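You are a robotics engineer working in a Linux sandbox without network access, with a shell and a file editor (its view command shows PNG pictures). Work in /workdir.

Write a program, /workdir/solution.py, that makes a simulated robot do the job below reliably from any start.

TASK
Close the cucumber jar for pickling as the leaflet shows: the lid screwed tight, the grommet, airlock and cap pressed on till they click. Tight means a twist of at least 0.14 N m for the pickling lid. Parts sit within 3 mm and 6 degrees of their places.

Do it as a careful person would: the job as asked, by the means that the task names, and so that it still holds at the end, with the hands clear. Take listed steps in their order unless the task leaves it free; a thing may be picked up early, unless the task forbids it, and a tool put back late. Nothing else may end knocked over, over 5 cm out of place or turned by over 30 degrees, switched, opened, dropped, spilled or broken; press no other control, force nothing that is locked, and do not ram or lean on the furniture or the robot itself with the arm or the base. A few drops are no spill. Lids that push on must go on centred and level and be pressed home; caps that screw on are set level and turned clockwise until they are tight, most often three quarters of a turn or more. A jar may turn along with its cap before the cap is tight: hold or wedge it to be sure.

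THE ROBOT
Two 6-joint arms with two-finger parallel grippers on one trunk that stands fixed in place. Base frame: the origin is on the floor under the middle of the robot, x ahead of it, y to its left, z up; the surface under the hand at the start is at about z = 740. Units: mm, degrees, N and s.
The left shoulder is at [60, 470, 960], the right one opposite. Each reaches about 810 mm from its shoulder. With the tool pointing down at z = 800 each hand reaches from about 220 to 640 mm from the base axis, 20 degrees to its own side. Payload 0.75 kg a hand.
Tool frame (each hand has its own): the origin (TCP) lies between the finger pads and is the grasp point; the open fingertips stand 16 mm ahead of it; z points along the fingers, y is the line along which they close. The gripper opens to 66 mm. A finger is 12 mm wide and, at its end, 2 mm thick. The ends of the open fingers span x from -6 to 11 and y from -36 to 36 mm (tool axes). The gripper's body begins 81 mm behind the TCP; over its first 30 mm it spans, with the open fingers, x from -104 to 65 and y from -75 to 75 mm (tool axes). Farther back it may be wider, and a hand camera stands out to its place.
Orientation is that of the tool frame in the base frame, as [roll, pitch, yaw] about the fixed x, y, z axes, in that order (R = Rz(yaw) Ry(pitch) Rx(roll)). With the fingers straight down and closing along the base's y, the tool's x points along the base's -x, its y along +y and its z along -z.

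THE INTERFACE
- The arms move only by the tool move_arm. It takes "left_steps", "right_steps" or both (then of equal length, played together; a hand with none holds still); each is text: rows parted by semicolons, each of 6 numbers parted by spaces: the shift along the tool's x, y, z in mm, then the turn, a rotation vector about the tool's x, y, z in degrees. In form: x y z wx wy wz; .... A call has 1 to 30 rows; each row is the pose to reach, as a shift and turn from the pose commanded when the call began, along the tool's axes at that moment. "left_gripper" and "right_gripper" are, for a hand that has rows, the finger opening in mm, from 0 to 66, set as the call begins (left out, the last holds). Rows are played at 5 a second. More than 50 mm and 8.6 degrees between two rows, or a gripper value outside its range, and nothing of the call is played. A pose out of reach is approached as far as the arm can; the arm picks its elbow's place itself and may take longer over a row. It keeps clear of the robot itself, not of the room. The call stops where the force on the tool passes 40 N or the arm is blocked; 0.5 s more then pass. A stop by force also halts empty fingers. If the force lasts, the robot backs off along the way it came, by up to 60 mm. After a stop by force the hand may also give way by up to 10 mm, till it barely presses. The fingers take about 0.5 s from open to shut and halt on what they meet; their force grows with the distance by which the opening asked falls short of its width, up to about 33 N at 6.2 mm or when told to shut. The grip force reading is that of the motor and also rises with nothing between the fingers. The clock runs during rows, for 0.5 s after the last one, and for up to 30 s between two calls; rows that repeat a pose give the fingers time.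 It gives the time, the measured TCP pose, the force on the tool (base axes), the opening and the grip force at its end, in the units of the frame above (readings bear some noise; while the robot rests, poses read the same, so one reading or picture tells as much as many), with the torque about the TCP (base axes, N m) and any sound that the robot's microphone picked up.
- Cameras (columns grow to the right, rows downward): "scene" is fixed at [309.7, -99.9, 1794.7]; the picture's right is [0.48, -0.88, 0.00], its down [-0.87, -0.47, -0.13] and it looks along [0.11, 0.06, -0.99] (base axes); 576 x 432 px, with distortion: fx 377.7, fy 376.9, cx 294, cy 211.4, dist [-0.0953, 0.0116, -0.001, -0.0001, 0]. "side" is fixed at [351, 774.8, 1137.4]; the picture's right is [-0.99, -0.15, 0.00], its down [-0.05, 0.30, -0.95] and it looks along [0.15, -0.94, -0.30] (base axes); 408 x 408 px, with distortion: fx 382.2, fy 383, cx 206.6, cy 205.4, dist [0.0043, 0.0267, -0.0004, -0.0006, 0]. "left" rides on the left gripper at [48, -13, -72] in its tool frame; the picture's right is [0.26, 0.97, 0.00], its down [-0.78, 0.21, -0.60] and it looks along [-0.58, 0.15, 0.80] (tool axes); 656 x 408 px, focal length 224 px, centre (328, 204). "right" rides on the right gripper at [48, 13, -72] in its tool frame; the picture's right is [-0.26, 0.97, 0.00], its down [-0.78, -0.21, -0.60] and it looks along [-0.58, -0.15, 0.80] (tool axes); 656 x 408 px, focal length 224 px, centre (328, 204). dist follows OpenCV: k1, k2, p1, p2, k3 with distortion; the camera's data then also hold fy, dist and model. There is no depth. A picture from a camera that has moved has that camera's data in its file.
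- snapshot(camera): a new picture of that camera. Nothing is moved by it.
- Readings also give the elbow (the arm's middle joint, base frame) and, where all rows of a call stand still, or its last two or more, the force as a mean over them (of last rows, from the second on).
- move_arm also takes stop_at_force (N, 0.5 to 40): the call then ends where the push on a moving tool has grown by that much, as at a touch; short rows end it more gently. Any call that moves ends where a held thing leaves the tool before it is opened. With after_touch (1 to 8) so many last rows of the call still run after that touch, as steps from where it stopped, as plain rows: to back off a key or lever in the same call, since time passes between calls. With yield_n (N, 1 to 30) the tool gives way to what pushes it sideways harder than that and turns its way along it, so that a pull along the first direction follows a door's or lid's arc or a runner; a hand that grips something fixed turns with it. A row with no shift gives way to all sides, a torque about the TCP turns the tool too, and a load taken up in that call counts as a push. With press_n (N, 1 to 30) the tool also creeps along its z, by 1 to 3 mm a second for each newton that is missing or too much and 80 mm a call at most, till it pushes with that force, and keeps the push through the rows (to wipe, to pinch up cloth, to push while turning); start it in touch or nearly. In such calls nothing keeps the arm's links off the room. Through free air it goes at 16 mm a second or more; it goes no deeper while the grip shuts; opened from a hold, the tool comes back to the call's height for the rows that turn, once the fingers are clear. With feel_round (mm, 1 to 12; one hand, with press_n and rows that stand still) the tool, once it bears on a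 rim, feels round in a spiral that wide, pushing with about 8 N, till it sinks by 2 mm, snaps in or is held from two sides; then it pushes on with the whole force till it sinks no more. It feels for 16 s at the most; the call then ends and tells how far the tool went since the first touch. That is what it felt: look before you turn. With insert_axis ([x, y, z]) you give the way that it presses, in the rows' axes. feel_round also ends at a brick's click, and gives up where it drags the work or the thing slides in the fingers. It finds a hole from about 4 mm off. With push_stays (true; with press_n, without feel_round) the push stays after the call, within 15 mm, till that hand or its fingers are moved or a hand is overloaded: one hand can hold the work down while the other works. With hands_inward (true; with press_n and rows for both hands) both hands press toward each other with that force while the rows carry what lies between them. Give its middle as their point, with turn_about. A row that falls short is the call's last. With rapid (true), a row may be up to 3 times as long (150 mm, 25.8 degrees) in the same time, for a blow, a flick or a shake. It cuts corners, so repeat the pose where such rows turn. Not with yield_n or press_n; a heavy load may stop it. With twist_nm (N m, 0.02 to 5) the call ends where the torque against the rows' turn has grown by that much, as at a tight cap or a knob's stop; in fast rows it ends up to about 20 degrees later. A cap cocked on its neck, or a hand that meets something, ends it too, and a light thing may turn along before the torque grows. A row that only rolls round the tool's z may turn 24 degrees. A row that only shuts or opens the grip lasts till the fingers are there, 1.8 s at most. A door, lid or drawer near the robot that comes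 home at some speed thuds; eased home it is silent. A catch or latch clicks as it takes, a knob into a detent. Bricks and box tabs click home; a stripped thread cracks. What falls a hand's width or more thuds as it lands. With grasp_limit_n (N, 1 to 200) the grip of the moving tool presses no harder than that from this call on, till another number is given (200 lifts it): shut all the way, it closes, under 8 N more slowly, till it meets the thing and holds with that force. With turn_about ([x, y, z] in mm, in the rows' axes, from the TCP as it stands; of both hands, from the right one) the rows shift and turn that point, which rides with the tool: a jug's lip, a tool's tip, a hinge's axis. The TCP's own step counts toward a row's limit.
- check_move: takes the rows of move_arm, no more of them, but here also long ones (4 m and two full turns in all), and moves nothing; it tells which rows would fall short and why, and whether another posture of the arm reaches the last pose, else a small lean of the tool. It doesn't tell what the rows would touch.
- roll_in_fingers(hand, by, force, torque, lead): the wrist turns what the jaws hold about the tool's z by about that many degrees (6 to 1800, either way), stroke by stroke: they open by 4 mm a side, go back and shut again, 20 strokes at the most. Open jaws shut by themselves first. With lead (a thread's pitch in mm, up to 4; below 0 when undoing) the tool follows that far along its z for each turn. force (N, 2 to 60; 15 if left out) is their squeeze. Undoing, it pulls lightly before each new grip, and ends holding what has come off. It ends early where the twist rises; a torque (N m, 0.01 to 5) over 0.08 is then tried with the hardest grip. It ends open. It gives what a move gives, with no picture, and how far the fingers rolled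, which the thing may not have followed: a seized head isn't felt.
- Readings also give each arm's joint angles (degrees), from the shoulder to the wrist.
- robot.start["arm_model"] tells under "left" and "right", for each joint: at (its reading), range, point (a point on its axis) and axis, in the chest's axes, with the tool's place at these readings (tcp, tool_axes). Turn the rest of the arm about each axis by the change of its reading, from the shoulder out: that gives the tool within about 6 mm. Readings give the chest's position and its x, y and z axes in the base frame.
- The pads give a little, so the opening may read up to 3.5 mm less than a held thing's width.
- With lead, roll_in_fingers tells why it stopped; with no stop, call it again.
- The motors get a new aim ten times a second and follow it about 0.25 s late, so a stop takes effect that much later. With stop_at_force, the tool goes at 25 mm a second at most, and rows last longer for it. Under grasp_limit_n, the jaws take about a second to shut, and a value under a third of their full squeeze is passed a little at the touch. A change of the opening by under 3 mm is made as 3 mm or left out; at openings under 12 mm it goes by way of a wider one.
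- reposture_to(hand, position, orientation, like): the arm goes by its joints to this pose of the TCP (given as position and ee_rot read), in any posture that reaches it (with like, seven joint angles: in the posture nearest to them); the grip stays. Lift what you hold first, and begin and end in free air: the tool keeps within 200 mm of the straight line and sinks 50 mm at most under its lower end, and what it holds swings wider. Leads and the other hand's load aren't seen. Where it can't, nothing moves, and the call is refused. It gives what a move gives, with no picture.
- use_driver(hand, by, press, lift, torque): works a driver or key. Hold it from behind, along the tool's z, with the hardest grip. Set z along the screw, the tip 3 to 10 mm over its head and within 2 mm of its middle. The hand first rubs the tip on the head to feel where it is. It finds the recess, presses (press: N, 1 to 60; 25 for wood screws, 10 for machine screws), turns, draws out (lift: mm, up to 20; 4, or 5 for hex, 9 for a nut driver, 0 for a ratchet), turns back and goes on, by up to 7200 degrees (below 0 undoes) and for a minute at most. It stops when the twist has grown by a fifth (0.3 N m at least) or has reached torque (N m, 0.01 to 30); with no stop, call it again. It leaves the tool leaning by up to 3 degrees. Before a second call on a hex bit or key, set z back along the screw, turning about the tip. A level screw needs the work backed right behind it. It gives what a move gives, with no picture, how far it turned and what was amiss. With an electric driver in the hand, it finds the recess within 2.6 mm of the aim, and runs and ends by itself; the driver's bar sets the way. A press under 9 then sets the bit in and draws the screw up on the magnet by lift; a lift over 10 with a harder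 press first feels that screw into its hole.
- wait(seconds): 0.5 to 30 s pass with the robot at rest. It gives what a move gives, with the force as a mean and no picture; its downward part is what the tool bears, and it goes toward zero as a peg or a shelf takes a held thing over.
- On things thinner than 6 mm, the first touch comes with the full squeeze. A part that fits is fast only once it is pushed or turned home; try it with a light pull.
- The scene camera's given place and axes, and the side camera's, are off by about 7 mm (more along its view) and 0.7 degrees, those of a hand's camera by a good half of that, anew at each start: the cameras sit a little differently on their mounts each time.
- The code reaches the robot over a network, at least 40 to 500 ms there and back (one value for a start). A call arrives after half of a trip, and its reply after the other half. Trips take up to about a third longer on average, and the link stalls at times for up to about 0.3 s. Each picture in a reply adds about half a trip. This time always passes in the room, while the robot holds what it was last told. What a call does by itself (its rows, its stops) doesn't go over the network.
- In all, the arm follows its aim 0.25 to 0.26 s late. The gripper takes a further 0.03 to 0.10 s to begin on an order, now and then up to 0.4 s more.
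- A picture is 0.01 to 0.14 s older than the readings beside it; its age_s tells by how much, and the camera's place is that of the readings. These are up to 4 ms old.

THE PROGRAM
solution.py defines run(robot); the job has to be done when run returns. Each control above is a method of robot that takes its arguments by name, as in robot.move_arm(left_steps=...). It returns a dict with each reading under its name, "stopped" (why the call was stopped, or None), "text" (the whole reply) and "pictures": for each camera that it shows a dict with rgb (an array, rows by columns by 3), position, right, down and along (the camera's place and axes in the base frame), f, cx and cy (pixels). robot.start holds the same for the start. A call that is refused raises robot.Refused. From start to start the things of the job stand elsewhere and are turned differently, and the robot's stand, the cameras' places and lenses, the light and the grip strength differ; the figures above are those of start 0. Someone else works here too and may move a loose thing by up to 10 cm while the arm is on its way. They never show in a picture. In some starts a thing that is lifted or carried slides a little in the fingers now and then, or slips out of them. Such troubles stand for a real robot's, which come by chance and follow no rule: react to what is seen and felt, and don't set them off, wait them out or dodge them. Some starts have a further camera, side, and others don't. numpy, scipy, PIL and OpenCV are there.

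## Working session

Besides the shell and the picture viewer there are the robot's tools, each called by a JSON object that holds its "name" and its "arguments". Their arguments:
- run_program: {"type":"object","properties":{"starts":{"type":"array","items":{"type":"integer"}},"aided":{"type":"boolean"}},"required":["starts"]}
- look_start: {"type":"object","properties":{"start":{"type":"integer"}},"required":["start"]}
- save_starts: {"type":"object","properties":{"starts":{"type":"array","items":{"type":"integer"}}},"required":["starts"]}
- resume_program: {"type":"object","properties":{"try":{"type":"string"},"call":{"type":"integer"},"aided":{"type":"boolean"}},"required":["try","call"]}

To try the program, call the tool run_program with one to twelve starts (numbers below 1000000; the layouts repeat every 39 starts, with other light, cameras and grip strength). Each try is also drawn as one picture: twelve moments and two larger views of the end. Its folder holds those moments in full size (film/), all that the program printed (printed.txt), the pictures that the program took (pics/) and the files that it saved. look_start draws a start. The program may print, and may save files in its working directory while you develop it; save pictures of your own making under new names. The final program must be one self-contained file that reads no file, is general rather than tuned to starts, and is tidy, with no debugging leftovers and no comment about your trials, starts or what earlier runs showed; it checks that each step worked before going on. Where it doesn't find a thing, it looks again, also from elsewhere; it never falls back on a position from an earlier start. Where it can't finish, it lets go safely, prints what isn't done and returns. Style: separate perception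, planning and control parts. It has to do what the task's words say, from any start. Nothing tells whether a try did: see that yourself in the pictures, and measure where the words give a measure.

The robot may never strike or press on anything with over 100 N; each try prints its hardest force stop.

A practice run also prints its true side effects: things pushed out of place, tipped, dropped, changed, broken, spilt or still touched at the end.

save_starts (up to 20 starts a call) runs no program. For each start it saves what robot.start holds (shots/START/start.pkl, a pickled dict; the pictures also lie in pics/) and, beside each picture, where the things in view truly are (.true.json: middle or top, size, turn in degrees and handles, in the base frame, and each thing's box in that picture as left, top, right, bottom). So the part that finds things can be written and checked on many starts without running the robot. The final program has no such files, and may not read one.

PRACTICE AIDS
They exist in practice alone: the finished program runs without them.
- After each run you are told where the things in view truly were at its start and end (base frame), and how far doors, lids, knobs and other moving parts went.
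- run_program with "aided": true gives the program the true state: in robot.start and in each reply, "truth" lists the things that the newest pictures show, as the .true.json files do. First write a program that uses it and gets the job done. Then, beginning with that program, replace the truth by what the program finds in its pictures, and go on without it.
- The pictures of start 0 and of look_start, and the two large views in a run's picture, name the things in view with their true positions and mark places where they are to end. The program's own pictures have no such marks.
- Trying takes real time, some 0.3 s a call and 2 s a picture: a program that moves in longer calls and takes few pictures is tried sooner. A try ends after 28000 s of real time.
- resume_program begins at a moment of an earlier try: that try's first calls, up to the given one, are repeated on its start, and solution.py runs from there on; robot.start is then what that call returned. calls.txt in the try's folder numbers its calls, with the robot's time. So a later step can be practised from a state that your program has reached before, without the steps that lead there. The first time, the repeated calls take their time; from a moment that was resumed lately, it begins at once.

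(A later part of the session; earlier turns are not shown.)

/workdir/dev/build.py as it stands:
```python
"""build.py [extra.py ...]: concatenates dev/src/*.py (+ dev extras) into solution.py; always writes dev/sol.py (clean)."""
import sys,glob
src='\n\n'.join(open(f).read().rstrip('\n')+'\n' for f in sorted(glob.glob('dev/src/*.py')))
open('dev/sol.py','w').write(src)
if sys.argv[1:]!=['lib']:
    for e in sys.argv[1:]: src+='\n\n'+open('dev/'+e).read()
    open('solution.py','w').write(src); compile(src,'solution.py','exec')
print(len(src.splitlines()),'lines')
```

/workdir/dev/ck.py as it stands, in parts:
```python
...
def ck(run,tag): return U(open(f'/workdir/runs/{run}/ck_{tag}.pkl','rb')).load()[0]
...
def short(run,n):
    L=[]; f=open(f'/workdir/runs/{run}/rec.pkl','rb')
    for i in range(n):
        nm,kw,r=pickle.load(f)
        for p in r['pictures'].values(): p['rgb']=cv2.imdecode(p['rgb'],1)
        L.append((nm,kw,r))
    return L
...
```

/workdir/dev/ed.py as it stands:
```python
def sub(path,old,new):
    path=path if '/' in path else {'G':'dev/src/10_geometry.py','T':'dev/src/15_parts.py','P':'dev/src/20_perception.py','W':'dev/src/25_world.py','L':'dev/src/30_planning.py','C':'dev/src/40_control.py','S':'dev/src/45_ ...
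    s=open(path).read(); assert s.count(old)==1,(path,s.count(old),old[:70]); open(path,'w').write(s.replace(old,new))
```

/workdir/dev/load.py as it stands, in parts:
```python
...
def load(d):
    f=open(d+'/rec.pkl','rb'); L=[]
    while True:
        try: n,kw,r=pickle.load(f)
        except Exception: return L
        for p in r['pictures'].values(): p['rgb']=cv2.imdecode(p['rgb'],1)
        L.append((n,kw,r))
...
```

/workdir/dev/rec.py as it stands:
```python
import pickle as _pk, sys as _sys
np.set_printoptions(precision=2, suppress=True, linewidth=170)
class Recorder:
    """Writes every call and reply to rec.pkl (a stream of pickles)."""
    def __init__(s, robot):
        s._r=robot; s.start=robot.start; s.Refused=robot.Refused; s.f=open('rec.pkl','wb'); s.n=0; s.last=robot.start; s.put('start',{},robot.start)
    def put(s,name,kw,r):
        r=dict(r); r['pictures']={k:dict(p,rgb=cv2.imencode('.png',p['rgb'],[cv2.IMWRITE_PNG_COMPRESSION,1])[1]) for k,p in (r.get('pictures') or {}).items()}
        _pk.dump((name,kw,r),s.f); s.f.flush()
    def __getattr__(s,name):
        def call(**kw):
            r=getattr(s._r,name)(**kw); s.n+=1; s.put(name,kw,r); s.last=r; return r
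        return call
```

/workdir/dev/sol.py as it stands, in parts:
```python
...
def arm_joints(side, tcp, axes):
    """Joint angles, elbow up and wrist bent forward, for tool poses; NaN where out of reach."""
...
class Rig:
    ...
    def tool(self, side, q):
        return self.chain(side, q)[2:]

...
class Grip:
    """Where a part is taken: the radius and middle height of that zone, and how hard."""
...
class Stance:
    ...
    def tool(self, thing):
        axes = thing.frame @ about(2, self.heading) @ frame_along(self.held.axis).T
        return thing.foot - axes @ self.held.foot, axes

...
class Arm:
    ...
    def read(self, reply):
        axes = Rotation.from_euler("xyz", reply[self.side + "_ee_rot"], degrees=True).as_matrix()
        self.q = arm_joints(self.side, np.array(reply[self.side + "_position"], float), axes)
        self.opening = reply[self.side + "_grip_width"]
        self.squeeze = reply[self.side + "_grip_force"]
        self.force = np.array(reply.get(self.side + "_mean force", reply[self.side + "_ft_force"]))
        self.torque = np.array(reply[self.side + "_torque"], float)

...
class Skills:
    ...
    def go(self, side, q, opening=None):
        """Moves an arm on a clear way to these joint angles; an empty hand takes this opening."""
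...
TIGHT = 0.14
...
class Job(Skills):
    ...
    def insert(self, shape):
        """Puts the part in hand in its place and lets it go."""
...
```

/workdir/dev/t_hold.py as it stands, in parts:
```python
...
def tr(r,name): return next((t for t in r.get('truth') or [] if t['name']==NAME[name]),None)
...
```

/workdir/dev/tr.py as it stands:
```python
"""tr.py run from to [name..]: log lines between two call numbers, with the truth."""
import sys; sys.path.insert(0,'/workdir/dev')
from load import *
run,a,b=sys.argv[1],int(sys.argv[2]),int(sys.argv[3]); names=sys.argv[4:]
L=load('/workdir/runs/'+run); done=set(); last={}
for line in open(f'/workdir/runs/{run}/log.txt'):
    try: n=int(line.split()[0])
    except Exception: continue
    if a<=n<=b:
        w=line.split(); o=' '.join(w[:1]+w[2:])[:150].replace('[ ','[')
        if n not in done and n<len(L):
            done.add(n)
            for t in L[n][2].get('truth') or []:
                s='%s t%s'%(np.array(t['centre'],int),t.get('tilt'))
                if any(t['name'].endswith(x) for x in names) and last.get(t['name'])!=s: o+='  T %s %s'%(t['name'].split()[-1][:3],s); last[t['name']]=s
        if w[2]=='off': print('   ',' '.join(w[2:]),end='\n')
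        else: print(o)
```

```bash
cd /workdir && python3 dev/tr.py 038_start61 188 200 grommet | cut -c1-190 | head -24; echo; python3 dev/tr.py 038_start64 262 272 grommet | cut -c1-190 | head -24
```

```text
188 fit p188 grommet 0.88/1.00/1.00 d [-0.2 0.1 -1.3] 0.0 deg foot [513.5 -331.6 738.7]  T gro [ 503 -337  748] t0
188 fit p188 grommet 0.88/1.00/1.00 d [0.1 -0. -0.2] 0.0 deg foot [513.6 -331.7 738.5]
189 mv r 3 p [508.5 -335.6 781.7] F [0.6 -0.4 1.8] tz -0.07 g 37.8 0.1
190 fit p190 grommet 0.91/1.00/1.00 d [-0.2 0. -1.1] 0.0 deg foot [513.5 -331.7 737.4]
191 mv r 3 p [505.3 -339.8 769.9] F [-0.5 0.3 0.9] tz -0.03 g 37.8 0.0
    off [-0.3 -0.5 0. ]
192 mv r 9 p [504.6 -340.5 767.9] F [0.2 0.3 2.1] tz -0.02 g 22.6 2.1  T gro [ 504 -336  748] t0
192 HELD [-1.3 0. -2.1] [0.01 -0. -1. ]
193 mv r 4 p [504.9 -338.8 823. ] F [-0.5 0.4 -2.3] tz 0.0 g 22.6 1.2  T gro [ 504 -335  804] t1
194 INSERT
195 mv r 9 p [423.8 -232.4 959.3] F [1.1 -0.5 -2.5] tz 0.06 g 6.2 0.0 {'stopped': 'stopped in row 6 (right hand): the held thing left the tool; the   T gro [ 480 -285  753] t102
195 TROUBLE the arm did not get there: stopped in row 6 (right hand): the held thing left the tool; the commanded pose is now the measured one
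195 BACK_OFF
196 mv r 3 p [424.3 -232. 959.5] F [1.6 1. 0.4] tz 0.0 g 0.0 6.1  T gro [ 472 -281  750] t56
197 mv r 4 p [424.3 -233. 1015.6] F [0. 0.7 -1.5] tz -0.02 g 0.0 6.3
197 TROUBLE the grommet has slipped out of the fingers
197 FIND
198 mv r 27 p [435.4 -218.5 868.5] F [-0.4 0.2 1.3] tz -0.01 g 66.0 0.1
199 SWEEP
200 mv r 27 p [259.1 -200.2 1056.9] F [-0.9 -0.2 -0.9] tz 0.03 g 66.0 0.0

262 mv r 2 p [535.8 -51.6 770.4] F [-0.6 -1.3 1.4] tz -0.01 g 38.0 0.0  T gro [541 -46 748] t0
    off [1.2 0.4 2.1]
263 mv r 2 p [534.2 -51.6 766.9] F [-3.5 -3.9 1.8] tz -0.01 g 38.0 0.0
    off [-0.6 0.4 -1.5]
264 mv r 2 p [534. -51.5 766.4] F [-1.9 -2.4 0. ] tz 0.01 g 38.0 0.0
    off [-0.8 0.5 -2. ]
265 mv r 2 p [534.3 -52.6 768.1] F [-3.7 -5.1 1.4] tz 0.0 g 38.0 0.0
    off [-0.6 -0.8 -0.3]
266 mv r 9 p [534.9 -51.6 768.2] F [-3. -3. 1.3] tz -0.05 g 23.6 1.7  T gro [541 -46 749] t0
266 HELD [-0.4 0. -0.2] [-0.57 -0. -0.82]
267 mv r 4 p [536.6 -51.4 821.5] F [2.9 3.8 -2.4] tz -0.03 g 23.6 1.4  T gro [543 -46 802] t1
268 INSERT
269 mv r 11 p [478.4 10.9 1064.5] F [-4.7 -4.6 -1.7] tz 0.0 g 4.2 0.1 {'stopped': 'stopped in row 8 (right hand): the held thing left the tool; the c  T gro [508 -26 752] t91
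269 TROUBLE the arm did not get there: stopped in row 8 (right hand): the held thing left the tool; the commanded pose is now the measured one
269 BACK_OFF
270 mv r 3 p [479.2 10.6 1064.6] F [-0.6 -1. -0.9] tz -0.05 g 0.0 17.9  T gro [508 -26 752] t90
271 mv r 4 p [456.2 -11.9 1110.1] F [5.2 6.3 3.3] tz 0.03 g 0.0 18.1
271 TROUBLE the grommet has slipped out of the fingers
271 FIND
272 mv r 8 p [473.8 1.9 858. ] F [-2.9 -2.6 0.5] tz -0.06 g 66.0 0.0
```

```bash
cd /workdir && cat > /tmp/t5.py <<'EOF'
import sys,glob,re; sys.path.insert(0,'/workdir/dev')
from ck import *
import os
for run in sorted(r for r in os.listdir('/workdir/runs') if re.match('0(29|30|36|37|38)_',r)):
    try: job=ck(run,'grommet')
    except Exception: continue
    log=open(f'/workdir/runs/{run}/log.txt').read().splitlines()
    a=[i for i,l in enumerate(log) if 'CHECKPOINT grommet' in l][0]
    h=[l for l in log[a:] if ' HELD' in l][0]; n0=int(h.split()[0]); side=[l for l in log[a:] if ' PICK grommet' in l][0].split()[4]
    L=short(run,n0+12); out=[]; ref=None
    for n in range(n0,n0+9):
        r=L[n][2]; t=[t for t in r.get('truth') or [] if t['name']=='grommet']
        if not t or side+'_position' not in r: continue
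        ax=Rotation.from_euler('xyz',r[side+'_ee_rot'],degrees=True).as_matrix(); q=arm_joints(side,np.array(r[side+'_position'],float),ax)
        tcp,axes=job.rig.tool(side,q); loc=(np.array(t[0]['centre'])-tcp)@axes
        if ref is None: ref=loc
        out.append('%+.0f,%+.0f(%.0f|%.1f)'%((loc-ref)[0],(loc-ref)[2],r[side+'_grip_width'],r[side+'_grip_force']))
    print(run[4:].ljust(10),' '.join(out[:6]))
EOF
python3 /tmp/t5.py 2>&1 | cut -c1-150 | head -45
```

```text
start29    +0,+0(23|2.0) +1,+1(23|2.5) +1,+0(23|2.2) +1,+0(23|1.5) +1,+0(24|4.9) +1,+0(25|4.3)
start32    +0,+0(23|2.6) +1,+0(23|2.9) -3,-2(23|1.7) -2,-2(23|2.4) -2,-1(24|6.8) -2,-2(26|3.5)
start33    +0,+0(23|2.7) -1,+1(23|2.0) -1,+1(23|2.5) -1,+0(23|2.9) -0,+1(25|5.2) -1,+1(25|5.1)
start34    +0,+0(23|1.8) +0,+1(23|1.5) -1,+0(23|1.2) +0,+1(23|1.7) +1,+0(24|14.1) +0,+1(25|5.6)
start35    +0,+0(23|2.8) -1,+1(23|2.9) -3,+2(23|3.2) -4,+2(23|3.9) -4,+2(25|4.9) -3,+2(25|5.0)
start36    +0,+0(23|2.1) +0,-0(23|1.7) -1,-2(23|1.4) -1,-2(23|1.8) -2,-2(24|5.4) -2,-2(24|4.5)
start37    +0,+0(23|2.0) -1,+0(23|2.3) +0,-0(23|1.9) -0,-1(23|1.4) +0,-0(24|5.8) +0,-1(25|4.7)
start38    +0,+0(21|3.5) +0,+0(21|2.6) -2,+0(21|3.5) -2,-0(21|3.1) -2,+1(24|4.9) -2,+1(25|3.2)
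start39    +0,+0(20|3.9) +0,+0(20|4.1) +2,+0(20|4.1) +3,-0(20|4.3) +2,+0(23|4.7) +3,-0(24|3.8)
start40    +0,+0(22|3.0) +1,+0(22|2.5) +2,+1(22|2.4) +3,+0(22|2.7) +3,+1(23|8.2) +3,+1(24|3.8)
start41    +0,+0(21|3.4) +0,+0(21|3.7) +5,+0(21|3.3) +4,-0(21|3.8) +4,+0(24|4.4) +4,+1(24|4.6)
start42    +0,+0(23|2.7) -0,+1(23|2.8) -2,+0(23|3.4) -2,+0(23|5.3) -2,+1(26|4.0) -2,+0(26|3.9)
start43    +0,+0(24|1.6) -0,+1(24|1.3) +0,+2(24|1.4) +0,+1(24|1.5) +0,+1(25|4.8) +0,+1(25|3.7)
start45    +0,+0(20|4.4) -0,-0(20|4.7) +0,-1(20|4.2) -1,-0(20|5.1) -1,-0(24|4.5) -1,-1(24|5.0)
start46    +0,+0(23|2.1) -1,-1(23|2.2) +1,-1(21|3.5) +1,-2(22|4.9) +1,-2(24|4.2) +2,-3(24|4.0)
start1016  +0,+0(22|1.8) +1,+1(18|8.6) +6,+1(19|4.4) +5,+1(19|5.0) +4,+1(24|3.8) +4,+1(24|4.7)
start1071  +0,+0(23|2.5) +0,+1(23|1.9) +1,+0(23|1.9) +1,+1(23|1.6) +1,+1(25|14.3) +1,+2(26|3.9)
start44    +0,+0(23|2.8) +0,+1(23|2.0) +2,+1(23|2.2) +2,+0(23|2.0) +2,+1(24|6.0) +2,+1(25|4.5)
start47    +0,+0(23|1.9) +0,+1(23|1.8) -188,+165(0|6.9) -212,+158(0|7.0) -229,+214(0|7.3) +81,+85(66|0.2)
start48    +0,+0(23|1.9) +1,-1(23|1.4) +0,-1(23|1.5) +1,-0(23|1.4) +0,-0(24|6.2) +1,-0(25|4.0)
start49    +0,+0(23|2.6) -1,+0(23|2.1) -0,+0(23|2.7) -1,+1(23|2.8) -0,-0(24|6.4) -0,-0(26|5.0)
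start50    +0,+0(23|2.8) -0,-0(23|1.6) -2,+0(23|2.0) -2,+1(23|2.1) -2,+1(25|12.3) -1,+1(26|3.5)
start51    +0,+0(23|2.7) -0,-1(23|2.5) +0,-0(23|2.2) -1,-0(23|3.0) -1,-1(25|4.7) +0,-1(26|4.7)
start52    +0,+0(23|2.4) -1,+0(23|1.4) +1,+0(23|2.0) -1,+0(24|3.5) -0,+1(26|4.9) +0,+1(26|5.0)
start53    +0,+0(23|1.7) +0,-0(23|1.8) -2,-1(23|1.8) -2,-1(23|1.3) -2,-1(24|4.1) -1,-1(25|4.2)
start54    +0,+0(23|2.2) -0,-1(23|2.0) +0,-2(23|0.9) +0,-1(23|2.2) +0,-1(24|4.6) +1,-2(24|4.5)
start55    +0,+0(22|2.5) -0,+0(22|2.1) -4,+1(22|1.9) -4,+1(22|1.6) -3,+1(24|6.7) -4,+1(25|5.1)
start56    +0,+0(23|2.7) -1,-1(23|2.3) -2,-1(23|3.0) -2,-2(23|3.0) -2,-1(26|4.4) -2,-2(26|5.3)
start57    +0,+0(23|3.0) -0,+1(23|2.6) +1,+1(23|2.6) +1,+1(23|2.9) +1,+1(26|4.8) +0,+2(26|4.5)
start58    +0,+0(24|2.6) -1,-0(24|1.1) -1,+0(24|1.7) -1,-0(24|1.9) -1,+0(26|4.6) -0,+0(26|3.8)
start59    +0,+0(23|2.1) +0,-1(23|2.5) +1,-0(23|2.4) +3,+30(15|0.1) +4,+30(0|0.0) +5,+88(0|0.2)
start60    +0,+0(23|1.9) -0,+0(23|1.7) +2,+1(23|1.8) +2,+1(23|2.3) +2,+0(24|4.9) +2,+1(25|3.8)
start61    +0,+0(23|2.1) +1,-1(23|1.2) -22,+186(6|0.0) -15,+190(0|6.1) -18,+246(0|6.3) +54,+85(66|0.1)
start62    +0,+0(21|2.6) -0,+0(21|2.3) +0,+0(21|3.0) -0,+0(21|3.3) +0,-0(23|8.2) +0,-0(24|4.1)
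start63    +0,+0(22|1.7) -0,-1(22|1.6) -0,-0(22|2.0) +0,-1(22|1.8) -0,-1(24|13.4) +0,-1(24|3.6)
start64    +0,+0(24|1.7) +1,+0(24|1.4) +169,+238(4|0.1) +170,+237(0|17.9) +169,+294(0|18.1) +31,+80(66|0.0)
start65    +0,+0(23|1.8) -0,-0(23|2.1) +1,+0(23|1.7) +0,+1(23|2.1) +0,+0(23|1.6) +0,+0(23|2.0)
start66    +0,+0(23|2.0) -0,+0(23|1.9) -1,+1(23|1.7) -0,+1(23|1.6) -0,+1(24|6.4) +0,+1(26|3.2)
start67    +0,+0(23|2.2) -0,-0(23|2.5) +1,-0(23|3.0) +1,-0(23|2.1) +1,+0(24|3.7) +2,-0(25|3.4)
```

```bash
cd /workdir && cat > /tmp/e2.py <<'EOF'
import sys; sys.path.insert(0,'/workdir/dev')
from ed import sub
sub('J','''    """Whether the last twists read leave TIGHT or more when the joints' friction is taken off."""
    return twists[-1] > TIGHT + 0.18 or min(twists[-2:]) > TIGHT + 0.1''','''    """Whether the last twists read leave TIGHT or more when the joints' friction is taken off."""
    return twists[-1] > TIGHT + 0.3 or min(twists[-2:]) > TIGHT + 0.1''')
sub('L','Grip(12.9, 13.5, 9.8, 2.5, 6)','Grip(12.9, 13.5, 9.8, 4.5, 6)')
EOF
python3 /tmp/e2.py && python3 dev/build.py rec.py dbg.py; python3 dev/tr.py 036_start1016 1 400 | grep -A8 "PICK grommet" | head -3;  grep -n "HELD" runs/036_start1016/log.txt | head
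```

```text
2464 lines
173 PICK grommet right tilt 18 head 60 cost 1.1 [580.2 -168.8 748.2]
174 mv r 9 p [583.5 -160.4 830.2] F [-4.8 -1.7 0.3] tz 0.01 g 37.8 0.0
175 fit p175 grommet 0.93/1.00/1.00 d [-0.7 0.1 -1.9] 0.0 deg foot [579.5 -168.7 738.1]
29: 29  49.9 HELD [ 1.2  0.  -1.8] [-0.22  0.   -0.97]
102: 66  92.4 HELD [-0.5  0.  -0.4] [-0.5  -0.   -0.86]
178:104 138.0 HELD [ 0.7  0.  -0.9] [-0.68 -0.   -0.73]
297:179 255.1 HELD [-1.2  0.  -0.5] [-0.3  -0.   -0.95]
370:222 319.6 HELD [-0.1 -0.  -0.3] [-0.81  0.   -0.59]
527:308 420.7 HELD [-2.9  0.  -1.6] [-0.39  0.   -0.92]
580:336 455.7 HELD [-0.8 -0.  -0.6] [-0.41  0.   -0.91]
```

{"name": "run_program", "arguments": {"starts": [47,59,61,64,69,70,71,72], "aided": true}}

```text
start 47: the program ran to its end; ended at 572 s after 370 calls; force stops 0; side effects: none; picture: runs/039_start47/film.png
truly, at the start (base frame, mm): cucumber jar middle [360.0, -204.0, 822.0], turned 0.0 degrees; pickle press middle [304.0, -3.0, 759.0], turned 143.0 degrees; pickling weight middle [466.0, -28.0, 757.0], turned 79.0 degrees; airlock float middle [242.0, -221.0, 761.0], turned -93.0 degrees; pickling lid middle [444.0, 150.0, 758.0], turned -113.0 degrees; grommet middle [220.0, -278.0, 748.0], turned -26.0 degrees; airlock middle [248.0, -142.0, 757.0], turned -169.0 degrees; airlock cap middle [357.0, -438.0, 746.0], turned 133.0 degrees; airlock block middle [400.0, -350.0, 754.0], turned -90.0 degrees; pickling leaflet middle [679.0, -50.0, 873.0], turned -103.0 degrees
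truly, at the end (base frame, mm): cucumber jar middle [360.0, -204.0, 823.0], turned -2.0 degrees; pickle press middle [361.0, -203.0, 881.0], turned 120.0 degrees; pickling weight middle [360.0, -204.0, 883.0], turned 73.0 degrees; airlock float middle [360.0, -205.0, 971.0], turned -112.0 degrees; pickling lid middle [360.0, -204.0, 909.0], turned 116.0 degrees; grommet middle [360.0, -204.0, 928.0], turned 64.0 degrees; airlock middle [360.0, -204.0, 962.0], turned -83.0 degrees; airlock cap middle [360.0, -204.0, 1007.0], turned 138.0 degrees; pinwheel middle [330.0, 706.0, 755.0], turned -100.0 degrees; pinwheel middle [250.0, 706.0, 755.0], turned 11.0 degrees; pinwheel middle [410.0, 706.0, 755.0], turned 8.0 degrees; airlock block middle [400.0, -350.0, 754.0], turned -90.0 degrees; baking sheet middle [330.0, 745.0, 744.0], turned -90.0 degrees; pinwheel middle [330.0, 784.0, 755.0], turned 94.0 degrees; pinwheel middle [410.0, 784.0, 755.0], turned -111.0 degrees
press: in place
weight: in place
lid: tight, with a twist of 0.65 N m read at the wrist
lid: in place
grommet: in place
airlock: the arm did not get there: stopped in row 4 (right hand): the held thing left the tool; the commanded pose is now the measured one
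airlock: the airlock is not where it was
airlock: in place
float: in place
cap: in place

start 59: the program ran to its end; ended at 579 s after 342 calls; force stops 0; side effects: none; picture: runs/039_start59/film.png
truly, at the start (base frame, mm): cucumber jar middle [449.0, -92.0, 822.0], turned 1.0 degrees; pickle press middle [329.0, 14.0, 759.0], turned -90.0 degrees; pickling weight middle [342.0, 157.0, 757.0], turned -172.0 degrees; airlock float middle [369.0, -307.0, 761.0], turned -23.0 degrees; pickling lid middle [471.0, 41.0, 758.0], turned -109.0 degrees; grommet middle [261.0, -311.0, 748.0], turned -17.0 degrees; airlock middle [334.0, -177.0, 757.0], turned -173.0 degrees; airlock cap middle [501.0, -282.0, 746.0], turned -6.0 degrees; airlock block middle [450.0, -200.0, 754.0], turned -90.0 degrees; pickling leaflet middle [685.0, -103.0, 873.0], turned -87.0 degrees
truly, at the end (base frame, mm): cucumber jar middle [448.0, -93.0, 823.0], turned -4.0 degrees; pickle press middle [448.0, -93.0, 881.0], turned -108.0 degrees; pickling weight middle [449.0, -92.0, 883.0], turned 146.0 degrees; airlock float middle [448.0, -92.0, 971.0], turned -41.0 degrees; pickling lid middle [448.0, -93.0, 909.0], turned 118.0 degrees; grommet middle [448.0, -93.0, 928.0], turned -14.0 degrees; airlock middle [448.0, -93.0, 962.0], turned -129.0 degrees; airlock cap middle [448.0, -93.0, 1007.0], turned 10.0 degrees
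press: in place
weight: in place
lid: tight, with a twist of 0.60 N m read at the wrist
lid: in place
grommet: in place
airlock: in place
float: in place
cap: in place

start 61: the program ran to its end; ended at 619 s after 384 calls; force stops 0; side effects: none; picture: runs/039_start61/film.png
truly, at the start (base frame, mm): cucumber jar middle [354.0, -207.0, 822.0], turned -27.0 degrees; pickle press middle [344.0, 181.0, 759.0], turned 47.0 degrees; pickling weight middle [355.0, 339.0, 757.0], turned 164.0 degrees; airlock float middle [592.0, -202.0, 761.0], turned 136.0 degrees; pickling lid middle [483.0, -15.0, 758.0], turned 180.0 degrees; grommet middle [503.0, -337.0, 748.0], turned 90.0 degrees; airlock middle [433.0, -110.0, 757.0], turned -76.0 degrees; airlock cap middle [580.0, 12.0, 746.0], turned 60.0 degrees; airlock block middle [500.0, -200.0, 754.0], turned -90.0 degrees
truly, at the end (base frame, mm): cucumber jar middle [354.0, -208.0, 823.0], turned -29.0 degrees; pickle press middle [356.0, -208.0, 881.0], turned 7.0 degrees; pickling weight middle [355.0, -208.0, 883.0], turned 58.0 degrees; airlock float middle [355.0, -207.0, 971.0], turned 151.0 degrees; pickling lid middle [354.0, -208.0, 909.0], turned 88.0 degrees; grommet middle [354.0, -208.0, 928.0], turned 112.0 degrees; airlock middle [354.0, -208.0, 962.0], turned 128.0 degrees; airlock cap middle [354.0, -208.0, 1007.0], turned 75.0 degrees
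press: in place
weight: the arm did not get there: stopped in row 4 (left hand): the held thing left the tool; the commanded pose is now the measured one
weight: in place
lid: tight, with a twist of 0.53 N m read at the wrist
lid: in place
grommet: the grommet is not between the fingers
grommet: in place
airlock: in place
float: in place
cap: in place

start 64: the program ran to its end; ended at 585 s after 416 calls; force stops 0; side effects: none; picture: runs/039_start64/film.png
truly, at the start (base frame, mm): cucumber jar middle [512.0, 60.0, 822.0], turned 7.0 degrees; pickle press middle [384.0, 204.0, 759.0], turned -58.0 degrees; pickling weight middle [384.0, 22.0, 757.0], turned -177.0 degrees; airlock float middle [484.0, -139.0, 761.0], turned -131.0 degrees; pickling lid middle [551.0, 290.0, 758.0], turned -102.0 degrees; grommet middle [541.0, -46.0, 748.0], turned -152.0 degrees; airlock middle [597.0, -336.0, 757.0], turned -75.0 degrees; airlock cap middle [451.0, -312.0, 746.0], turned 31.0 degrees; airlock block middle [550.0, -200.0, 754.0], turned -90.0 degrees
truly, at the end (base frame, mm): cucumber jar middle [517.0, 61.0, 823.0], turned -1.0 degrees; pickle press middle [516.0, 62.0, 881.0], turned -61.0 degrees; pickling weight middle [515.0, 62.0, 883.0], turned -174.0 degrees; airlock float middle [517.0, 61.0, 971.0], turned -26.0 degrees; pickling lid middle [517.0, 61.0, 909.0], turned 141.0 degrees; grommet middle [517.0, 61.0, 928.0], turned -106.0 degrees; airlock middle [517.0, 61.0, 962.0], turned -126.0 degrees; airlock cap middle [517.0, 61.0, 1007.0], turned 174.0 degrees
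press: in place
weight: in place
lid: tight, with a twist of 0.62 N m read at the wrist
lid: in place
grommet: the grommet is held in a way that does not reach the jar
grommet: in place
airlock: in place
float: in place
cap: in place

start 69: the program ran to its end; ended at 589 s after 380 calls; force stops 0; side effects: none; picture: runs/039_start69/film.png
truly, at the start (base frame, mm): cucumber jar middle [277.0, -153.0, 822.0], turned -62.0 degrees; pickle press middle [487.0, -29.0, 759.0], turned 26.0 degrees; pickling weight middle [339.0, 162.0, 757.0], turned -1.0 degrees; airlock float middle [398.0, -376.0, 761.0], turned 151.0 degrees; pickling lid middle [465.0, 95.0, 758.0], turned -96.0 degrees; grommet middle [530.0, -302.0, 748.0], turned 128.0 degrees; airlock middle [225.0, -351.0, 757.0], turned 43.0 degrees; airlock cap middle [455.0, -458.0, 746.0], turned 50.0 degrees; airlock block middle [400.0, -250.0, 754.0], turned -90.0 degrees; pickling leaflet middle [685.0, 43.0, 873.0], turned -80.0 degrees
truly, at the end (base frame, mm): cucumber jar middle [277.0, -153.0, 823.0], turned -63.0 degrees; pickle press middle [276.0, -153.0, 881.0], turned 37.0 degrees; pickling weight middle [277.0, -153.0, 883.0], turned 54.0 degrees; airlock float middle [276.0, -153.0, 971.0], turned -168.0 degrees; pickling lid middle [277.0, -153.0, 909.0], turned 172.0 degrees; grommet middle [277.0, -153.0, 928.0], turned 166.0 degrees; airlock middle [277.0, -153.0, 962.0], turned 136.0 degrees; airlock cap middle [277.0, -153.0, 1007.0], turned 104.0 degrees
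press: in place
weight: in place
lid: tight, with a twist of 0.33 N m read at the wrist
lid: in place
grommet: in place
airlock: in place
float: in place
cap: in place

start 70: the program ran to its end; ended at 636 s after 341 calls; force stops 0; side effects: none; picture: runs/039_start70/film.png
truly, at the start (base frame, mm): cucumber jar middle [320.0, -103.0, 822.0], turned 126.0 degrees; pickle press middle [259.0, 59.0, 759.0], turned -6.0 degrees; pickling weight middle [366.0, 143.0, 757.0], turned 85.0 degrees; airlock float middle [338.0, -373.0, 761.0], turned -117.0 degrees; pickling lid middle [453.0, -93.0, 758.0], turned -88.0 degrees; grommet middle [389.0, -2.0, 748.0], turned 73.0 degrees; airlock middle [251.0, -276.0, 757.0], turned -39.0 degrees; airlock cap middle [486.0, -213.0, 746.0], turned -106.0 degrees; airlock block middle [400.0, -250.0, 754.0], turned -90.0 degrees; pickling leaflet middle [629.0, -52.0, 873.0], turned -89.0 degrees
truly, at the end (base frame, mm): cucumber jar middle [268.0, -33.0, 823.0], turned 125.0 degrees; pickle press middle [269.0, -33.0, 881.0], turned -22.0 degrees; pickling weight middle [268.0, -34.0, 883.0], turned 60.0 degrees; airlock float middle [269.0, -32.0, 971.0], turned -78.0 degrees; pickling lid middle [268.0, -33.0, 909.0], turned -173.0 degrees; grommet middle [268.0, -33.0, 928.0], turned 87.0 degrees; airlock middle [268.0, -33.0, 962.0], turned -104.0 degrees; airlock cap middle [268.0, -33.0, 1007.0], turned -72.0 degrees; pinwheel middle [330.0, 806.0, 755.0], turned -100.0 degrees; pinwheel middle [250.0, 806.0, 755.0], turned 11.0 degrees
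press: the press is no longer in the fingers as it was taken
press: the press is no longer in the fingers as it was taken
press: in place
weight: in place
lid: tight, with a twist of 0.48 N m read at the wrist
lid: in place
grommet: in place
airlock: in place
float: in place
cap: in place

start 71: the program ran to its end; ended at 517 s after 360 calls; force stops 0; side effects: none; picture: runs/039_start71/film.png
truly, at the start (base frame, mm): cucumber jar middle [471.0, -49.0, 822.0], turned -58.0 degrees; pickle press middle [331.0, 69.0, 759.0], turned 170.0 degrees; pickling weight middle [344.0, -60.0, 757.0], turned -52.0 degrees; airlock float middle [304.0, -386.0, 761.0], turned -5.0 degrees; pickling lid middle [315.0, 357.0, 758.0], turned 41.0 degrees; grommet middle [456.0, -361.0, 748.0], turned -47.0 degrees; airlock middle [482.0, -453.0, 757.0], turned -40.0 degrees; airlock cap middle [336.0, -257.0, 746.0], turned 131.0 degrees; airlock block middle [450.0, -200.0, 754.0], turned -90.0 degrees
truly, at the end (base frame, mm): cucumber jar middle [472.0, -49.0, 823.0], turned -59.0 degrees; pickle press middle [472.0, -49.0, 881.0], turned 150.0 degrees; pickling weight middle [471.0, -49.0, 883.0], turned -63.0 degrees; airlock float middle [473.0, -50.0, 971.0], turned -58.0 degrees; pickling lid middle [472.0, -49.0, 909.0], turned 15.0 degrees; grommet middle [472.0, -49.0, 928.0], turned -25.0 degrees; airlock middle [472.0, -49.0, 962.0], turned -68.0 degrees; airlock cap middle [472.0, -49.0, 1007.0], turned -140.0 degrees
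press: in place
weight: in place
lid: the lid is not between the fingers
lid: tight, with a twist of 0.53 N m read at the wrist
lid: in place
grommet: in place
airlock: in place
float: in place
cap: the cap is not where it was
cap: in place

start 72: the program ran to its end; ended at 434 s after 296 calls; force stops 0; side effects: none; picture: runs/039_start72/film.png
truly, at the start (base frame, mm): cucumber jar middle [369.0, -119.0, 822.0], turned 153.0 degrees; pickle press middle [240.0, -35.0, 759.0], turned -57.0 degrees; pickling weight middle [298.0, 236.0, 757.0], turned 21.0 degrees; airlock float middle [497.0, -157.0, 761.0], turned 41.0 degrees; pickling lid middle [421.0, 130.0, 758.0], turned -150.0 degrees; grommet middle [508.0, -105.0, 748.0], turned -56.0 degrees; airlock middle [295.0, -418.0, 757.0], turned 94.0 degrees; airlock cap middle [400.0, -252.0, 746.0], turned -39.0 degrees; airlock block middle [400.0, -350.0, 754.0], turned -90.0 degrees; pickling leaflet middle [658.0, -252.0, 873.0], turned -88.0 degrees
truly, at the end (base frame, mm): cucumber jar middle [369.0, -120.0, 822.0], turned 153.0 degrees; pickle press middle [371.0, -120.0, 881.0], turned -67.0 degrees; pickling weight middle [370.0, -120.0, 883.0], turned -92.0 degrees; airlock float middle [370.0, -119.0, 971.0], turned 62.0 degrees; pickling lid middle [369.0, -120.0, 909.0], turned 66.0 degrees; grommet middle [369.0, -120.0, 928.0], turned -47.0 degrees; airlock middle [369.0, -120.0, 962.0], turned 141.0 degrees; airlock cap middle [369.0, -120.0, 1007.0], turned -25.0 degrees; pinwheel middle [330.0, 706.0, 755.0], turned -100.0 degrees; pinwheel middle [250.0, 706.0, 755.0], turned 11.0 degrees; pinwheel middle [410.0, 706.0, 755.0], turned 8.0 degrees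; airlock block middle [400.0, -350.0, 754.0], turned -90.0 degrees; baking sheet middle [330.0, 745.0, 744.0], turned -90.0 degrees; pinwheel middle [330.0, 784.0, 755.0], turned 94.0 degrees; pinwheel middle [250.0, 784.0, 755.0], turned -45.0 degrees; pinwheel middle [410.0, 784.0, 755.0], turned -111.0 degrees
press: in place
weight: in place
lid: tight, with a twist of 0.46 N m read at the wrist
lid: in place
grommet: in place
airlock: in place
float: in place
cap: in place
```

```bash
cd /workdir; grep -n "TROUBLE" runs/039_start64/log.txt runs/039_start70/log.txt | cut -c1-160; python3 - <<'EOF'
import subprocess,re
for run,name in (('039_start64','grommet'),):
    log=open(f'/workdir/runs/{run}/log.txt').read().splitlines()
    n=[int(l.split()[0]) for l in log if 'TROUBLE' in l][0]
    print(subprocess.run(f'python3 dev/tr.py {run} {n-8} {n+22} {name} | cut -c1-170 | head -60',shell=True,capture_output=True,text=True).stdout)
EOF
```

```text
runs/039_start64/log.txt:304:196 270.8 TROUBLE the grommet is held in a way that does not reach the jar
runs/039_start70/log.txt:36: 33  67.5 TROUBLE the press is no longer in the fingers as it was taken
runs/039_start70/log.txt:55: 47 102.7 TROUBLE the press is no longer in the fingers as it was taken
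188 mv r 2 p [533.7 -52.2 766. ] F [-3.6 -3.8 1.9] tz 0.01 g 38.0 0.1  T gro [541 -46 748] t0
    off [-0.8 -0.2 -2.1]
189 mv r 2 p [533.8 -52. 766.5] F [-3.5 -4.5 0.7] tz 0.04 g 38.0 0.1
    off [-0.7 -0. -1.6]
190 mv r 2 p [534.1 -52.3 766.4] F [-4.1 -3.4 1.3] tz 0.0 g 38.0 0.1
    off [-0.5 -0.3 -1.7]
191 mv r 2 p [534.9 -53.1 768. ] F [-3.7 -2.8 1.1] tz 0.0 g 38.0 0.0
    off [ 0.3 -1.2 -0.1]
192 mv r 9 p [537.1 -51.3 771.1] F [-2.5 -2.4 1.2] tz -0.01 g 20.7 3.8  T gro [545 -45 749] t0
192 HELD [3.9 0. 0.9] [-0.58 -0. -0.81]
193 mv r 4 p [537.7 -52.7 820.1] F [1.8 1.2 -2.2] tz -0.04 g 20.7 3.9  T gro [546 -47 798] t1
194 INSERT
195 mv r 9 p [466.2 52.2 1058.6] F [-5.6 -6.5 -2.1] tz -0.04 g 20.7 3.8  T gro [ 471   61 1033] t0
196 fit p196 lid 0.93/0.80/1.00 d [1.4 0.6 0.6] 0.0 deg foot [526.9 53. 892.1]
196 TROUBLE the grommet is held in a way that does not reach the jar
196 BACK_OFF
197 mv r 3 p [465.6 52.1 1060.2] F [-5.2 -6.1 -2.5] tz 0.03 g 20.7 4.0  T gro [ 471   61 1035] t0
198 mv r 4 p [444.3 23.5 1103.8] F [5.8 5.9 3.3] tz -0.01 g 20.7 3.9  T gro [ 449   33 1079] t0
198 FIND_JAR
199 mv r 17 p [306.4 -536.9 1106.1] F [2.9 -0.4 2.2] tz -0.05 g 20.7 4.0  T gro [ 299 -540 1085] t36
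200 mv l 15 p [513.1 79.8 989.7] F [-3.8 4.4 -1.6] tz -0.02 g 66.0 0.0  T gro [ 299 -540 1084] t37
201 fit p201 lid 0.86/0.91/1.00 d [-1.6 -0.6 -0.2] 0.0 deg foot [525.3 52.4 891.8]
201 PUT_ASIDE
201 SET_DOWN
202 mv l 15 p [303.4 541.1 1115.2] F [2.7 0. 2.6] tz 0.05 g 66.0 0.1  T gro [ 298 -540 1084] t37
203 mv r 19 p [357.5 31.7 827.2] F [-2.2 -5.2 1.3] tz 0.04 g 20.7 4.3  T gro [365  39 804] t0
204 mv r 3 p [358.9 37.5 790.2] F [-0.5 -0.7 1.6] tz -0.01 g 20.7 3.6  T gro [366  45 767] t0
205 mv r 3 p [358.5 39. 777.9] F [-1.1 -1.3 1.7] tz -0.03 g 20.7 3.4  T gro [366  47 755] t0
    off [ 0.3 -1.1 7.4]
206 mv r 2 p [357.9 39. 773.8] F [-2.1 -4.7 2.3] tz -0.05 g 20.7 4.3  T gro [365  47 751] t0
    off [-0.3 -1.1 3.3]
207 mv r 2 p [358.2 40.6 772.1] F [-1.1 -2.2 2. ] tz 0.01 g 20.7 3.7  T gro [365  48 749] t0
    off [0.1 0.6 1.6]
208 mv r 2 p [358.6 40.7 771.5] F [-1.9 -3.3 3.6] tz -0.08 g 20.7 4.0  T gro [366  49 749] t0
    off [0.5 0.7 1. ]
209 mv r 2 p [359.4 41.4 771.1] F [-2.1 -2.7 5.1] tz -0.04 g 20.8 3.8
    off [1.4 1.5 0.6]
210 mv r 3 p [361.3 41.2 771.5] F [1.1 3.2 0.8] tz -0.01 g 20.7 3.8  T gro [368  49 749] t0
211 mv r 2 p [361.2 40.8 771.1] F [0.9 2.7 -1.1] tz -0.06 g 37.7 0.0  T gro [369  49 748] t0
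212 mv r 4 p [363.5 36.8 822.2] F [0. 0.1 -2.5] tz 0.03 g 37.7 0.0
212 FIND
213 mv r 8 p [394. 56.6 865.1] F [-4.9 -7.2 -0.7] tz -0.03 g 65.7 0.1
214 SWEEP
214 fit p214 grommet 0.65/1.00/0.97 d [2.3 2.8 0.6] 6.1 deg foot [376.5 53.5 747. ]
215 mv r 2 p [396.5 62.7 872. ] F [-3.2 -4. 0.3] tz -0.05 g 65.7 0.0
217 mv r 5 p [300. 9.5 864.8] F [2.2 5.5 -0.7] tz 0.01 g 65.7 0.0
218 IDENT grommet 2 ('lean 0 head 0', array([377.5, 43.4, 750.6]))
218 PICK grommet left tilt 24 head 305 cost 1.4 [377.5 43.4 750.6]
```

```bash
cd /workdir && python3 dev/tr.py 039_start70 26 66 press jar | cut -c1-170 | grep -v "^    off" | head -80
```

```text
26 mv r 2 p [265.3 57.7 775. ] F [-2.8 -7.3 0.3] tz 0.05 g 25.9 0.2  T jar [265 -34 823] t0  T pre [259  59 759] t0
27 mv r 2 p [263.6 57.6 775.2] F [-1.1 -3.8 1.2] tz -0.01 g 25.9 0.1
28 mv r 2 p [265.3 56.5 775.2] F [0.2 -1.8 -0.8] tz -0.03 g 25.9 0.0
29 mv r 4 p [265.6 56.6 776.7] F [-0.7 -1.7 1.2] tz 0.03 g 12.8 24.0  T pre [260  59 760] t0
29 HELD [0.7 0. 2.1] [0.01 0. -1. ]
30 mv r 4 p [265.1 55.1 825.6] F [0. 0.9 -2.3] tz -0.04 g 12.8 23.2  T pre [259  57 809] t0
31 fit p31 press 0.96/0.49/0.87 d [-0.1 -0.2 -0.1] 0.0 deg foot [259.3 58. 789.1]
31 INSERT
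32 mv r 7 p [253.1 -26. 989. ] F [2.6 6.1 1.6] tz 0.03 g 12.8 23.8  T jar [268 -33 823] t0  T pre [250 -19 974] t49
33 fit p33 press 0.35/0.50/0.68 d [-0.4 -0.2 0. ] 0.5 deg foot [245.9 -23.1 952.4] BAD
33 fit p33 press 0.50/0.54/0.67 d [-1.5 -2.2 -0.5] 2.9 deg foot [244.8 -25.1 951.9] BAD
33 fit p33 press 0.48/0.51/0.59 d [-1.6 -2.1 1. ] 5.0 deg foot [244.7 -25.1 953.4] BAD
33 TROUBLE the press is no longer in the fingers as it was taken
33 BACK_OFF
34 mv r 3 p [252.7 -26.1 989. ] F [0.1 -0.1 -1.1] tz -0.07 g 12.8 23.0  T pre [249 -19 974] t49
35 mv r 3 p [251.9 -26.4 1048.3] F [-1.8 -5.5 -3.2] tz -0.01 g 12.8 23.5  T pre [ 249  -19 1033] t49
35 FIND_JAR
36 mv r 15 p [302.8 -541.1 1112.1] F [2.9 -0.5 2.2] tz -0.03 g 12.8 23.7  T pre [ 308 -540 1096] t52
37 mv l 18 p [327.2 -74.7 1009. ] F [-3. 5.4 -1.6] tz 0.01 g 66.0 0.1  T pre [ 307 -540 1095] t52
38 fit p38 jar 0.20/0.86/0.00 d [7. 6.4 0.2] 0.0 deg foot [328.6 -94.6 739.2] BAD
38 SWEEP
39 mv l 11 p [262.3 196.8 1057.2] F [1.9 -3.2 1.4] tz -0.03 g 66.0 0.0
41 mv l 6 p [429. 191.8 1053.6] F [-5.2 3.2 -2.9] tz 0.07 g 66.0 0.0
43 mv l 9 p [274.1 -46.3 979.8] F [-2.2 3.8 -1.9] tz 0.04 g 66.0 0.1
44 fit p44 jar 0.76/1.00/0.93 d [0.2 0.4 -1. ] 0.0 deg foot [269.7 -30. 739. ]
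44 INSERT
45 mv l 18 p [304.1 540.3 1110.2] F [2.9 1.2 0.8] tz 0.05 g 66.0 0.1  T pre [ 306 -540 1095] t52
46 mv r 17 p [176.6 -9.6 995. ] F [-1.1 -5.4 -1.3] tz 0.1 g 12.8 23.4  T pre [170  -1 980] t49
47 fit p47 press 0.22/0.51/0.98 d [-0.3 0.1 -0.1] 0.4 deg foot [170.4 -6.5 958.3] BAD
47 fit p47 press 0.22/0.50/0.99 d [-0.2 0.3 0. ] 0.6 deg foot [170.4 -6.2 958.5] BAD
47 fit p47 press 0.37/0.57/1.00 d [-1.7 12.4 17.2] 25.7 deg foot [168.9 5.9 975.6] BAD
47 TROUBLE the press is no longer in the fingers as it was taken
47 BACK_OFF
48 mv r 3 p [176.5 -9.7 995.2] F [0.2 -1.6 -1. ] tz 0.05 g 12.8 23.7
49 mv r 3 p [175.9 -9.9 1053.4] F [-2.4 -7.3 -2.5] tz -0.02 g 12.8 23.2  T pre [ 169   -2 1038] t49
49 FIND_JAR
50 mv r 16 p [303. -539.1 1110.9] F [3. -0.5 2.6] tz -0.05 g 12.8 23.1  T pre [ 308 -538 1095] t52
51 mv l 18 p [274.5 -47.3 977.1] F [0.9 -2.9 1.1] tz -0.03 g 66.0 0.2  T pre [ 308 -538 1094] t52
52 fit p52 jar 0.75/1.00/0.94 d [0.1 -0. -0.5] 0.0 deg foot [269.8 -30. 738.5]  T pre [ 307 -538 1094] t52
52 PUT_ASIDE
52 SET_DOWN
53 mv l 18 p [300.9 539.2 1107.9] F [3.3 0.6 2.2] tz 0.03 g 66.0 0.2
54 mv r 14 p [354.4 -146.9 834.8] F [-2.6 -3. 0.3] tz 0.05 g 12.8 23.9  T pre [ 353 -140  819] t49
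55 mv r 3 p [355.7 -143.9 814.6] F [0.1 1.2 0.7] tz 0.01 g 12.8 23.6  T pre [ 355 -137  799] t50
56 mv r 3 p [352.9 -143.4 802. ] F [0.4 -0.1 1.7] tz 0.01 g 12.8 24.4  T pre [ 352 -136  787] t49
57 mv r 3 p [353.5 -142.5 794.7] F [-1.4 -2.5 11. ] tz 0.0 g 12.8 23.4  T pre [ 353 -136  779] t49
58 mv r 3 p [353.4 -142.2 794.6] F [-1.1 -1.6 0.2] tz -0.02 g 12.8 23.1  T pre [ 353 -135  779] t49
59 mv r 2 p [353.7 -142.3 794.7] F [-0.7 -0.8 -0.1] tz 0.02 g 25.6 0.0  T pre [ 355 -130  759] t0
60 mv r 3 p [354.8 -143.1 831.1] F [0.5 0.2 -3. ] tz -0.05 g 25.6 0.1
60 FIND
61 mv r 6 p [364. -137.4 881.9] F [-3. -4.7 -0.2] tz -0.06 g 65.7 0.1
62 SWEEP
62 fit p62 press 0.34/1.00/0.90 d [5.5 -0.2 -0.1] 4.7 deg foot [359.3 -130. 769.1] BAD
62 IDENT press 1 ('lean 0 head 0', array([356.2, -128.6, 758.7]))
63 mv r 4 p [368.5 -105.8 913. ] F [0. 1.3 -1.3] tz -0.01 g 65.7 0.2
65 mv r 6 p [269.1 -227.3 912.8] F [1.6 3. 0.5] tz -0.05 g 65.7 0.0
66 IDENT press 2 ('lean 0 head 0', array([356. , -128.5, 758.6]))
66 PICK press right tilt 6 head 60 cost 0.6 [356. -128.5 758.6]
```

```bash
cd /workdir && cat > dev/t_grom.py <<'EOF'
"""t_grom.py regex: the grommet's true offset and tilt before and after it is let go."""
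import sys,re,os; sys.path.insert(0,'/workdir/dev')
from load import *
for run in sorted(r for r in os.listdir('/workdir/runs') if re.match(sys.argv[1],r)):
    if not os.path.exists(f'/workdir/runs/{run}/log.txt'): continue
    log=open(f'/workdir/runs/{run}/log.txt').read().splitlines()
    a=[i for i,l in enumerate(log) if 'CHECKPOINT grommet' in l]; b=[i for i,l in enumerate(log) if 'CHECKPOINT airlock' in l]
    if not b: continue
    lv=[int(l.split()[0]) for l in log[a[0]:b[0]] if 'LEAVE' in l]
    if not lv: continue
    L=load('/workdir/runs/'+run); T={}; out=[]
    for n,x in enumerate(L[:lv[-1]+4]):
        T.update({t['name']:t for t in x[2].get('truth') or []})
        if n in (lv[-1]-3,lv[-1],lv[-1]+3):
            g=T['grommet']; d=np.array(g['centre'])-T['pickling lid']['centre']; out.append('(%.0f,%.0f) z%.0f t%.0f'%(d[0],d[1],g['centre'][2],g['tilt']))
    print(run.ljust(14),'  '.join(s.ljust(20) for s in out))
EOF
python3 dev/t_grom.py '03[789]_' | cut -c1-120
```

```text
037_start52    (1,0) z937 t0         (1,0) z931 t0         (1,0) z929 t0       
037_start53    (1,0) z939 t2         (0,0) z929 t2         (0,0) z929 t0       
037_start54    (0,0) z939 t1         (-1,0) z931 t1        (0,0) z929 t0       
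037_start55    (0,-1) z940 t0        (-1,0) z931 t0        (0,0) z929 t0       
037_start56    (0,0) z940 t1         (1,0) z931 t0         (0,0) z929 t0       
037_start57    (1,0) z939 t1         (0,0) z929 t1         (0,0) z929 t0       
037_start58    (-1,1) z934 t1        (0,0) z930 t1         (0,0) z929 t0       
038_start60    (0,1) z939 t0         (0,0) z929 t2         (0,0) z929 t0       
038_start61    (0,-1) z934 t1        (-1,0) z933 t1        (-1,0) z929 t0      
038_start62    (0,-1) z937 t0        (0,0) z929 t0         (0,0) z929 t0       
038_start63    (0,0) z936 t0         (1,0) z931 t1         (0,0) z929 t0       
038_start64    (-1,1) z938 t1        (-1,1) z930 t0        (0,0) z929 t0       
038_start65    (0,-1) z936 t1        (0,-1) z929 t1        (1,0) z929 t0       
038_start66    (0,-1) z935 t3        (1,0) z929 t1         (1,0) z929 t0       
038_start67    (-1,1) z934 t0        (0,1) z930 t0         (0,1) z929 t0       
039_start47    (-1,1) z942 t1        (0,0) z929 t1         (0,0) z929 t0       
039_start59    (-1,0) z939 t0        (0,1) z930 t0         (0,0) z929 t0       
039_start61    (1,0) z937 t0         (0,0) z930 t0         (0,0) z929 t0       
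039_start64    (-2,0) z939 t0        (-1,0) z930 t1        (0,0) z929 t0       
039_start69    (-1,-1) z938 t0       (0,-1) z931 t1        (0,0) z929 t0       
039_start70    (0,1) z938 t0         (0,1) z929 t1         (0,1) z929 t0       
039_start71    (1,1) z941 t1         (0,0) z930 t1         (0,0) z929 t0       
039_start72    (0,1) z940 t1         (1,0) z931 t1         (0,0) z929 t0       
```

```bash
cd /workdir && sed -i "s/'0(29|30|36|37|38)_'/sys.argv[1]/" /tmp/t5.py && python3 /tmp/t5.py 039_ | cut -c1-150; python3 dev/tr.py 036_start1016 178 184 grommet | cut -c1-170; grep -n "grasp_limit_n" runs/030_start45/log.txt | head -3 | cut -c1-170;  grep -n "grasp_limit_n" runs/030_start45/calls.txt | head -12 | cut -c1-60,400-
```

```text
start47    +0,+0(21|4.0) -1,+0(21|3.6) -1,+0(21|4.2) -2,+0(21|3.9) -2,+0(24|3.7) -1,+0(24|4.3)
start59    +0,+0(21|4.8) +0,-1(21|4.3) +2,-0(21|4.5) +1,-0(21|4.0) +1,-1(25|4.1) +1,-1(25|5.1)
start61    +0,+0(21|4.0) +0,+1(21|3.5) -8,+5(21|4.2) -8,+3(21|3.6) -8,+4(25|5.2) -7,+4(25|5.6)
start64    +0,+0(21|3.8) +0,-0(21|3.9) -2,+3(21|3.8) -2,+3(21|4.0) -2,+3(21|3.9) -2,+2(21|4.0)
start69    +0,+0(20|2.8) -0,+1(20|3.6) -0,+2(20|3.3) -1,+2(20|3.1) -1,+1(24|4.3) -1,+1(24|5.2)
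start70    +0,+0(21|3.9) -0,-0(21|3.9) -1,+1(21|4.0) -1,+0(21|4.1) -1,+0(24|3.5) -0,+1(24|4.3)
start71    +0,+0(21|3.7) -0,+0(21|3.2) -2,-1(21|3.3) -1,-0(21|3.6) -3,-1(22|7.4) -3,-0(24|6.5)
start72    +0,+0(21|4.3) +0,+1(21|3.8) -0,+1(21|4.3) +0,+0(21|4.1) +0,+1(25|5.7) -0,+0(26|6.1)
178 mv r 3 p [582.5 -162. 771.6] F [-2.3 -0.3 0.8] tz 0.05 g 37.8 0.1  T gro [ 583 -159  748] t0
    off [-0.3 -0.8 -0.5]
179 mv r 9 p [582.5 -162. 771.2] F [-1.3 -1.1 2.1] tz -0.02 g 22.2 1.8
179 HELD [-1.2 0. -0.5] [-0.3 -0. -0.95]
180 mv r 4 p [582.1 -161. 824.9] F [4.2 2.7 -1.5] tz 0.02 g 18.0 8.6  T gro [ 583 -158  800] t0
181 INSERT
182 mv r 10 p [476.6 -51.2 1012.2] F [-5.1 -5.1 -2.4] tz 0.08 g 19.2 4.4  T gro [481 -50 988] t0
183 fit p183 lid 0.79/0.97/0.98 d [0.1 0.1 0.2] 0.0 deg foot [509.9 -81.9 890.9]  T gro [482 -50 988] t0
184 mv r 4 p [505.6 -73.7 984. ] F [0.2 1.6 1.1] tz 0.02 g 19.2 5.0  T gro [510 -72 960] t0
```

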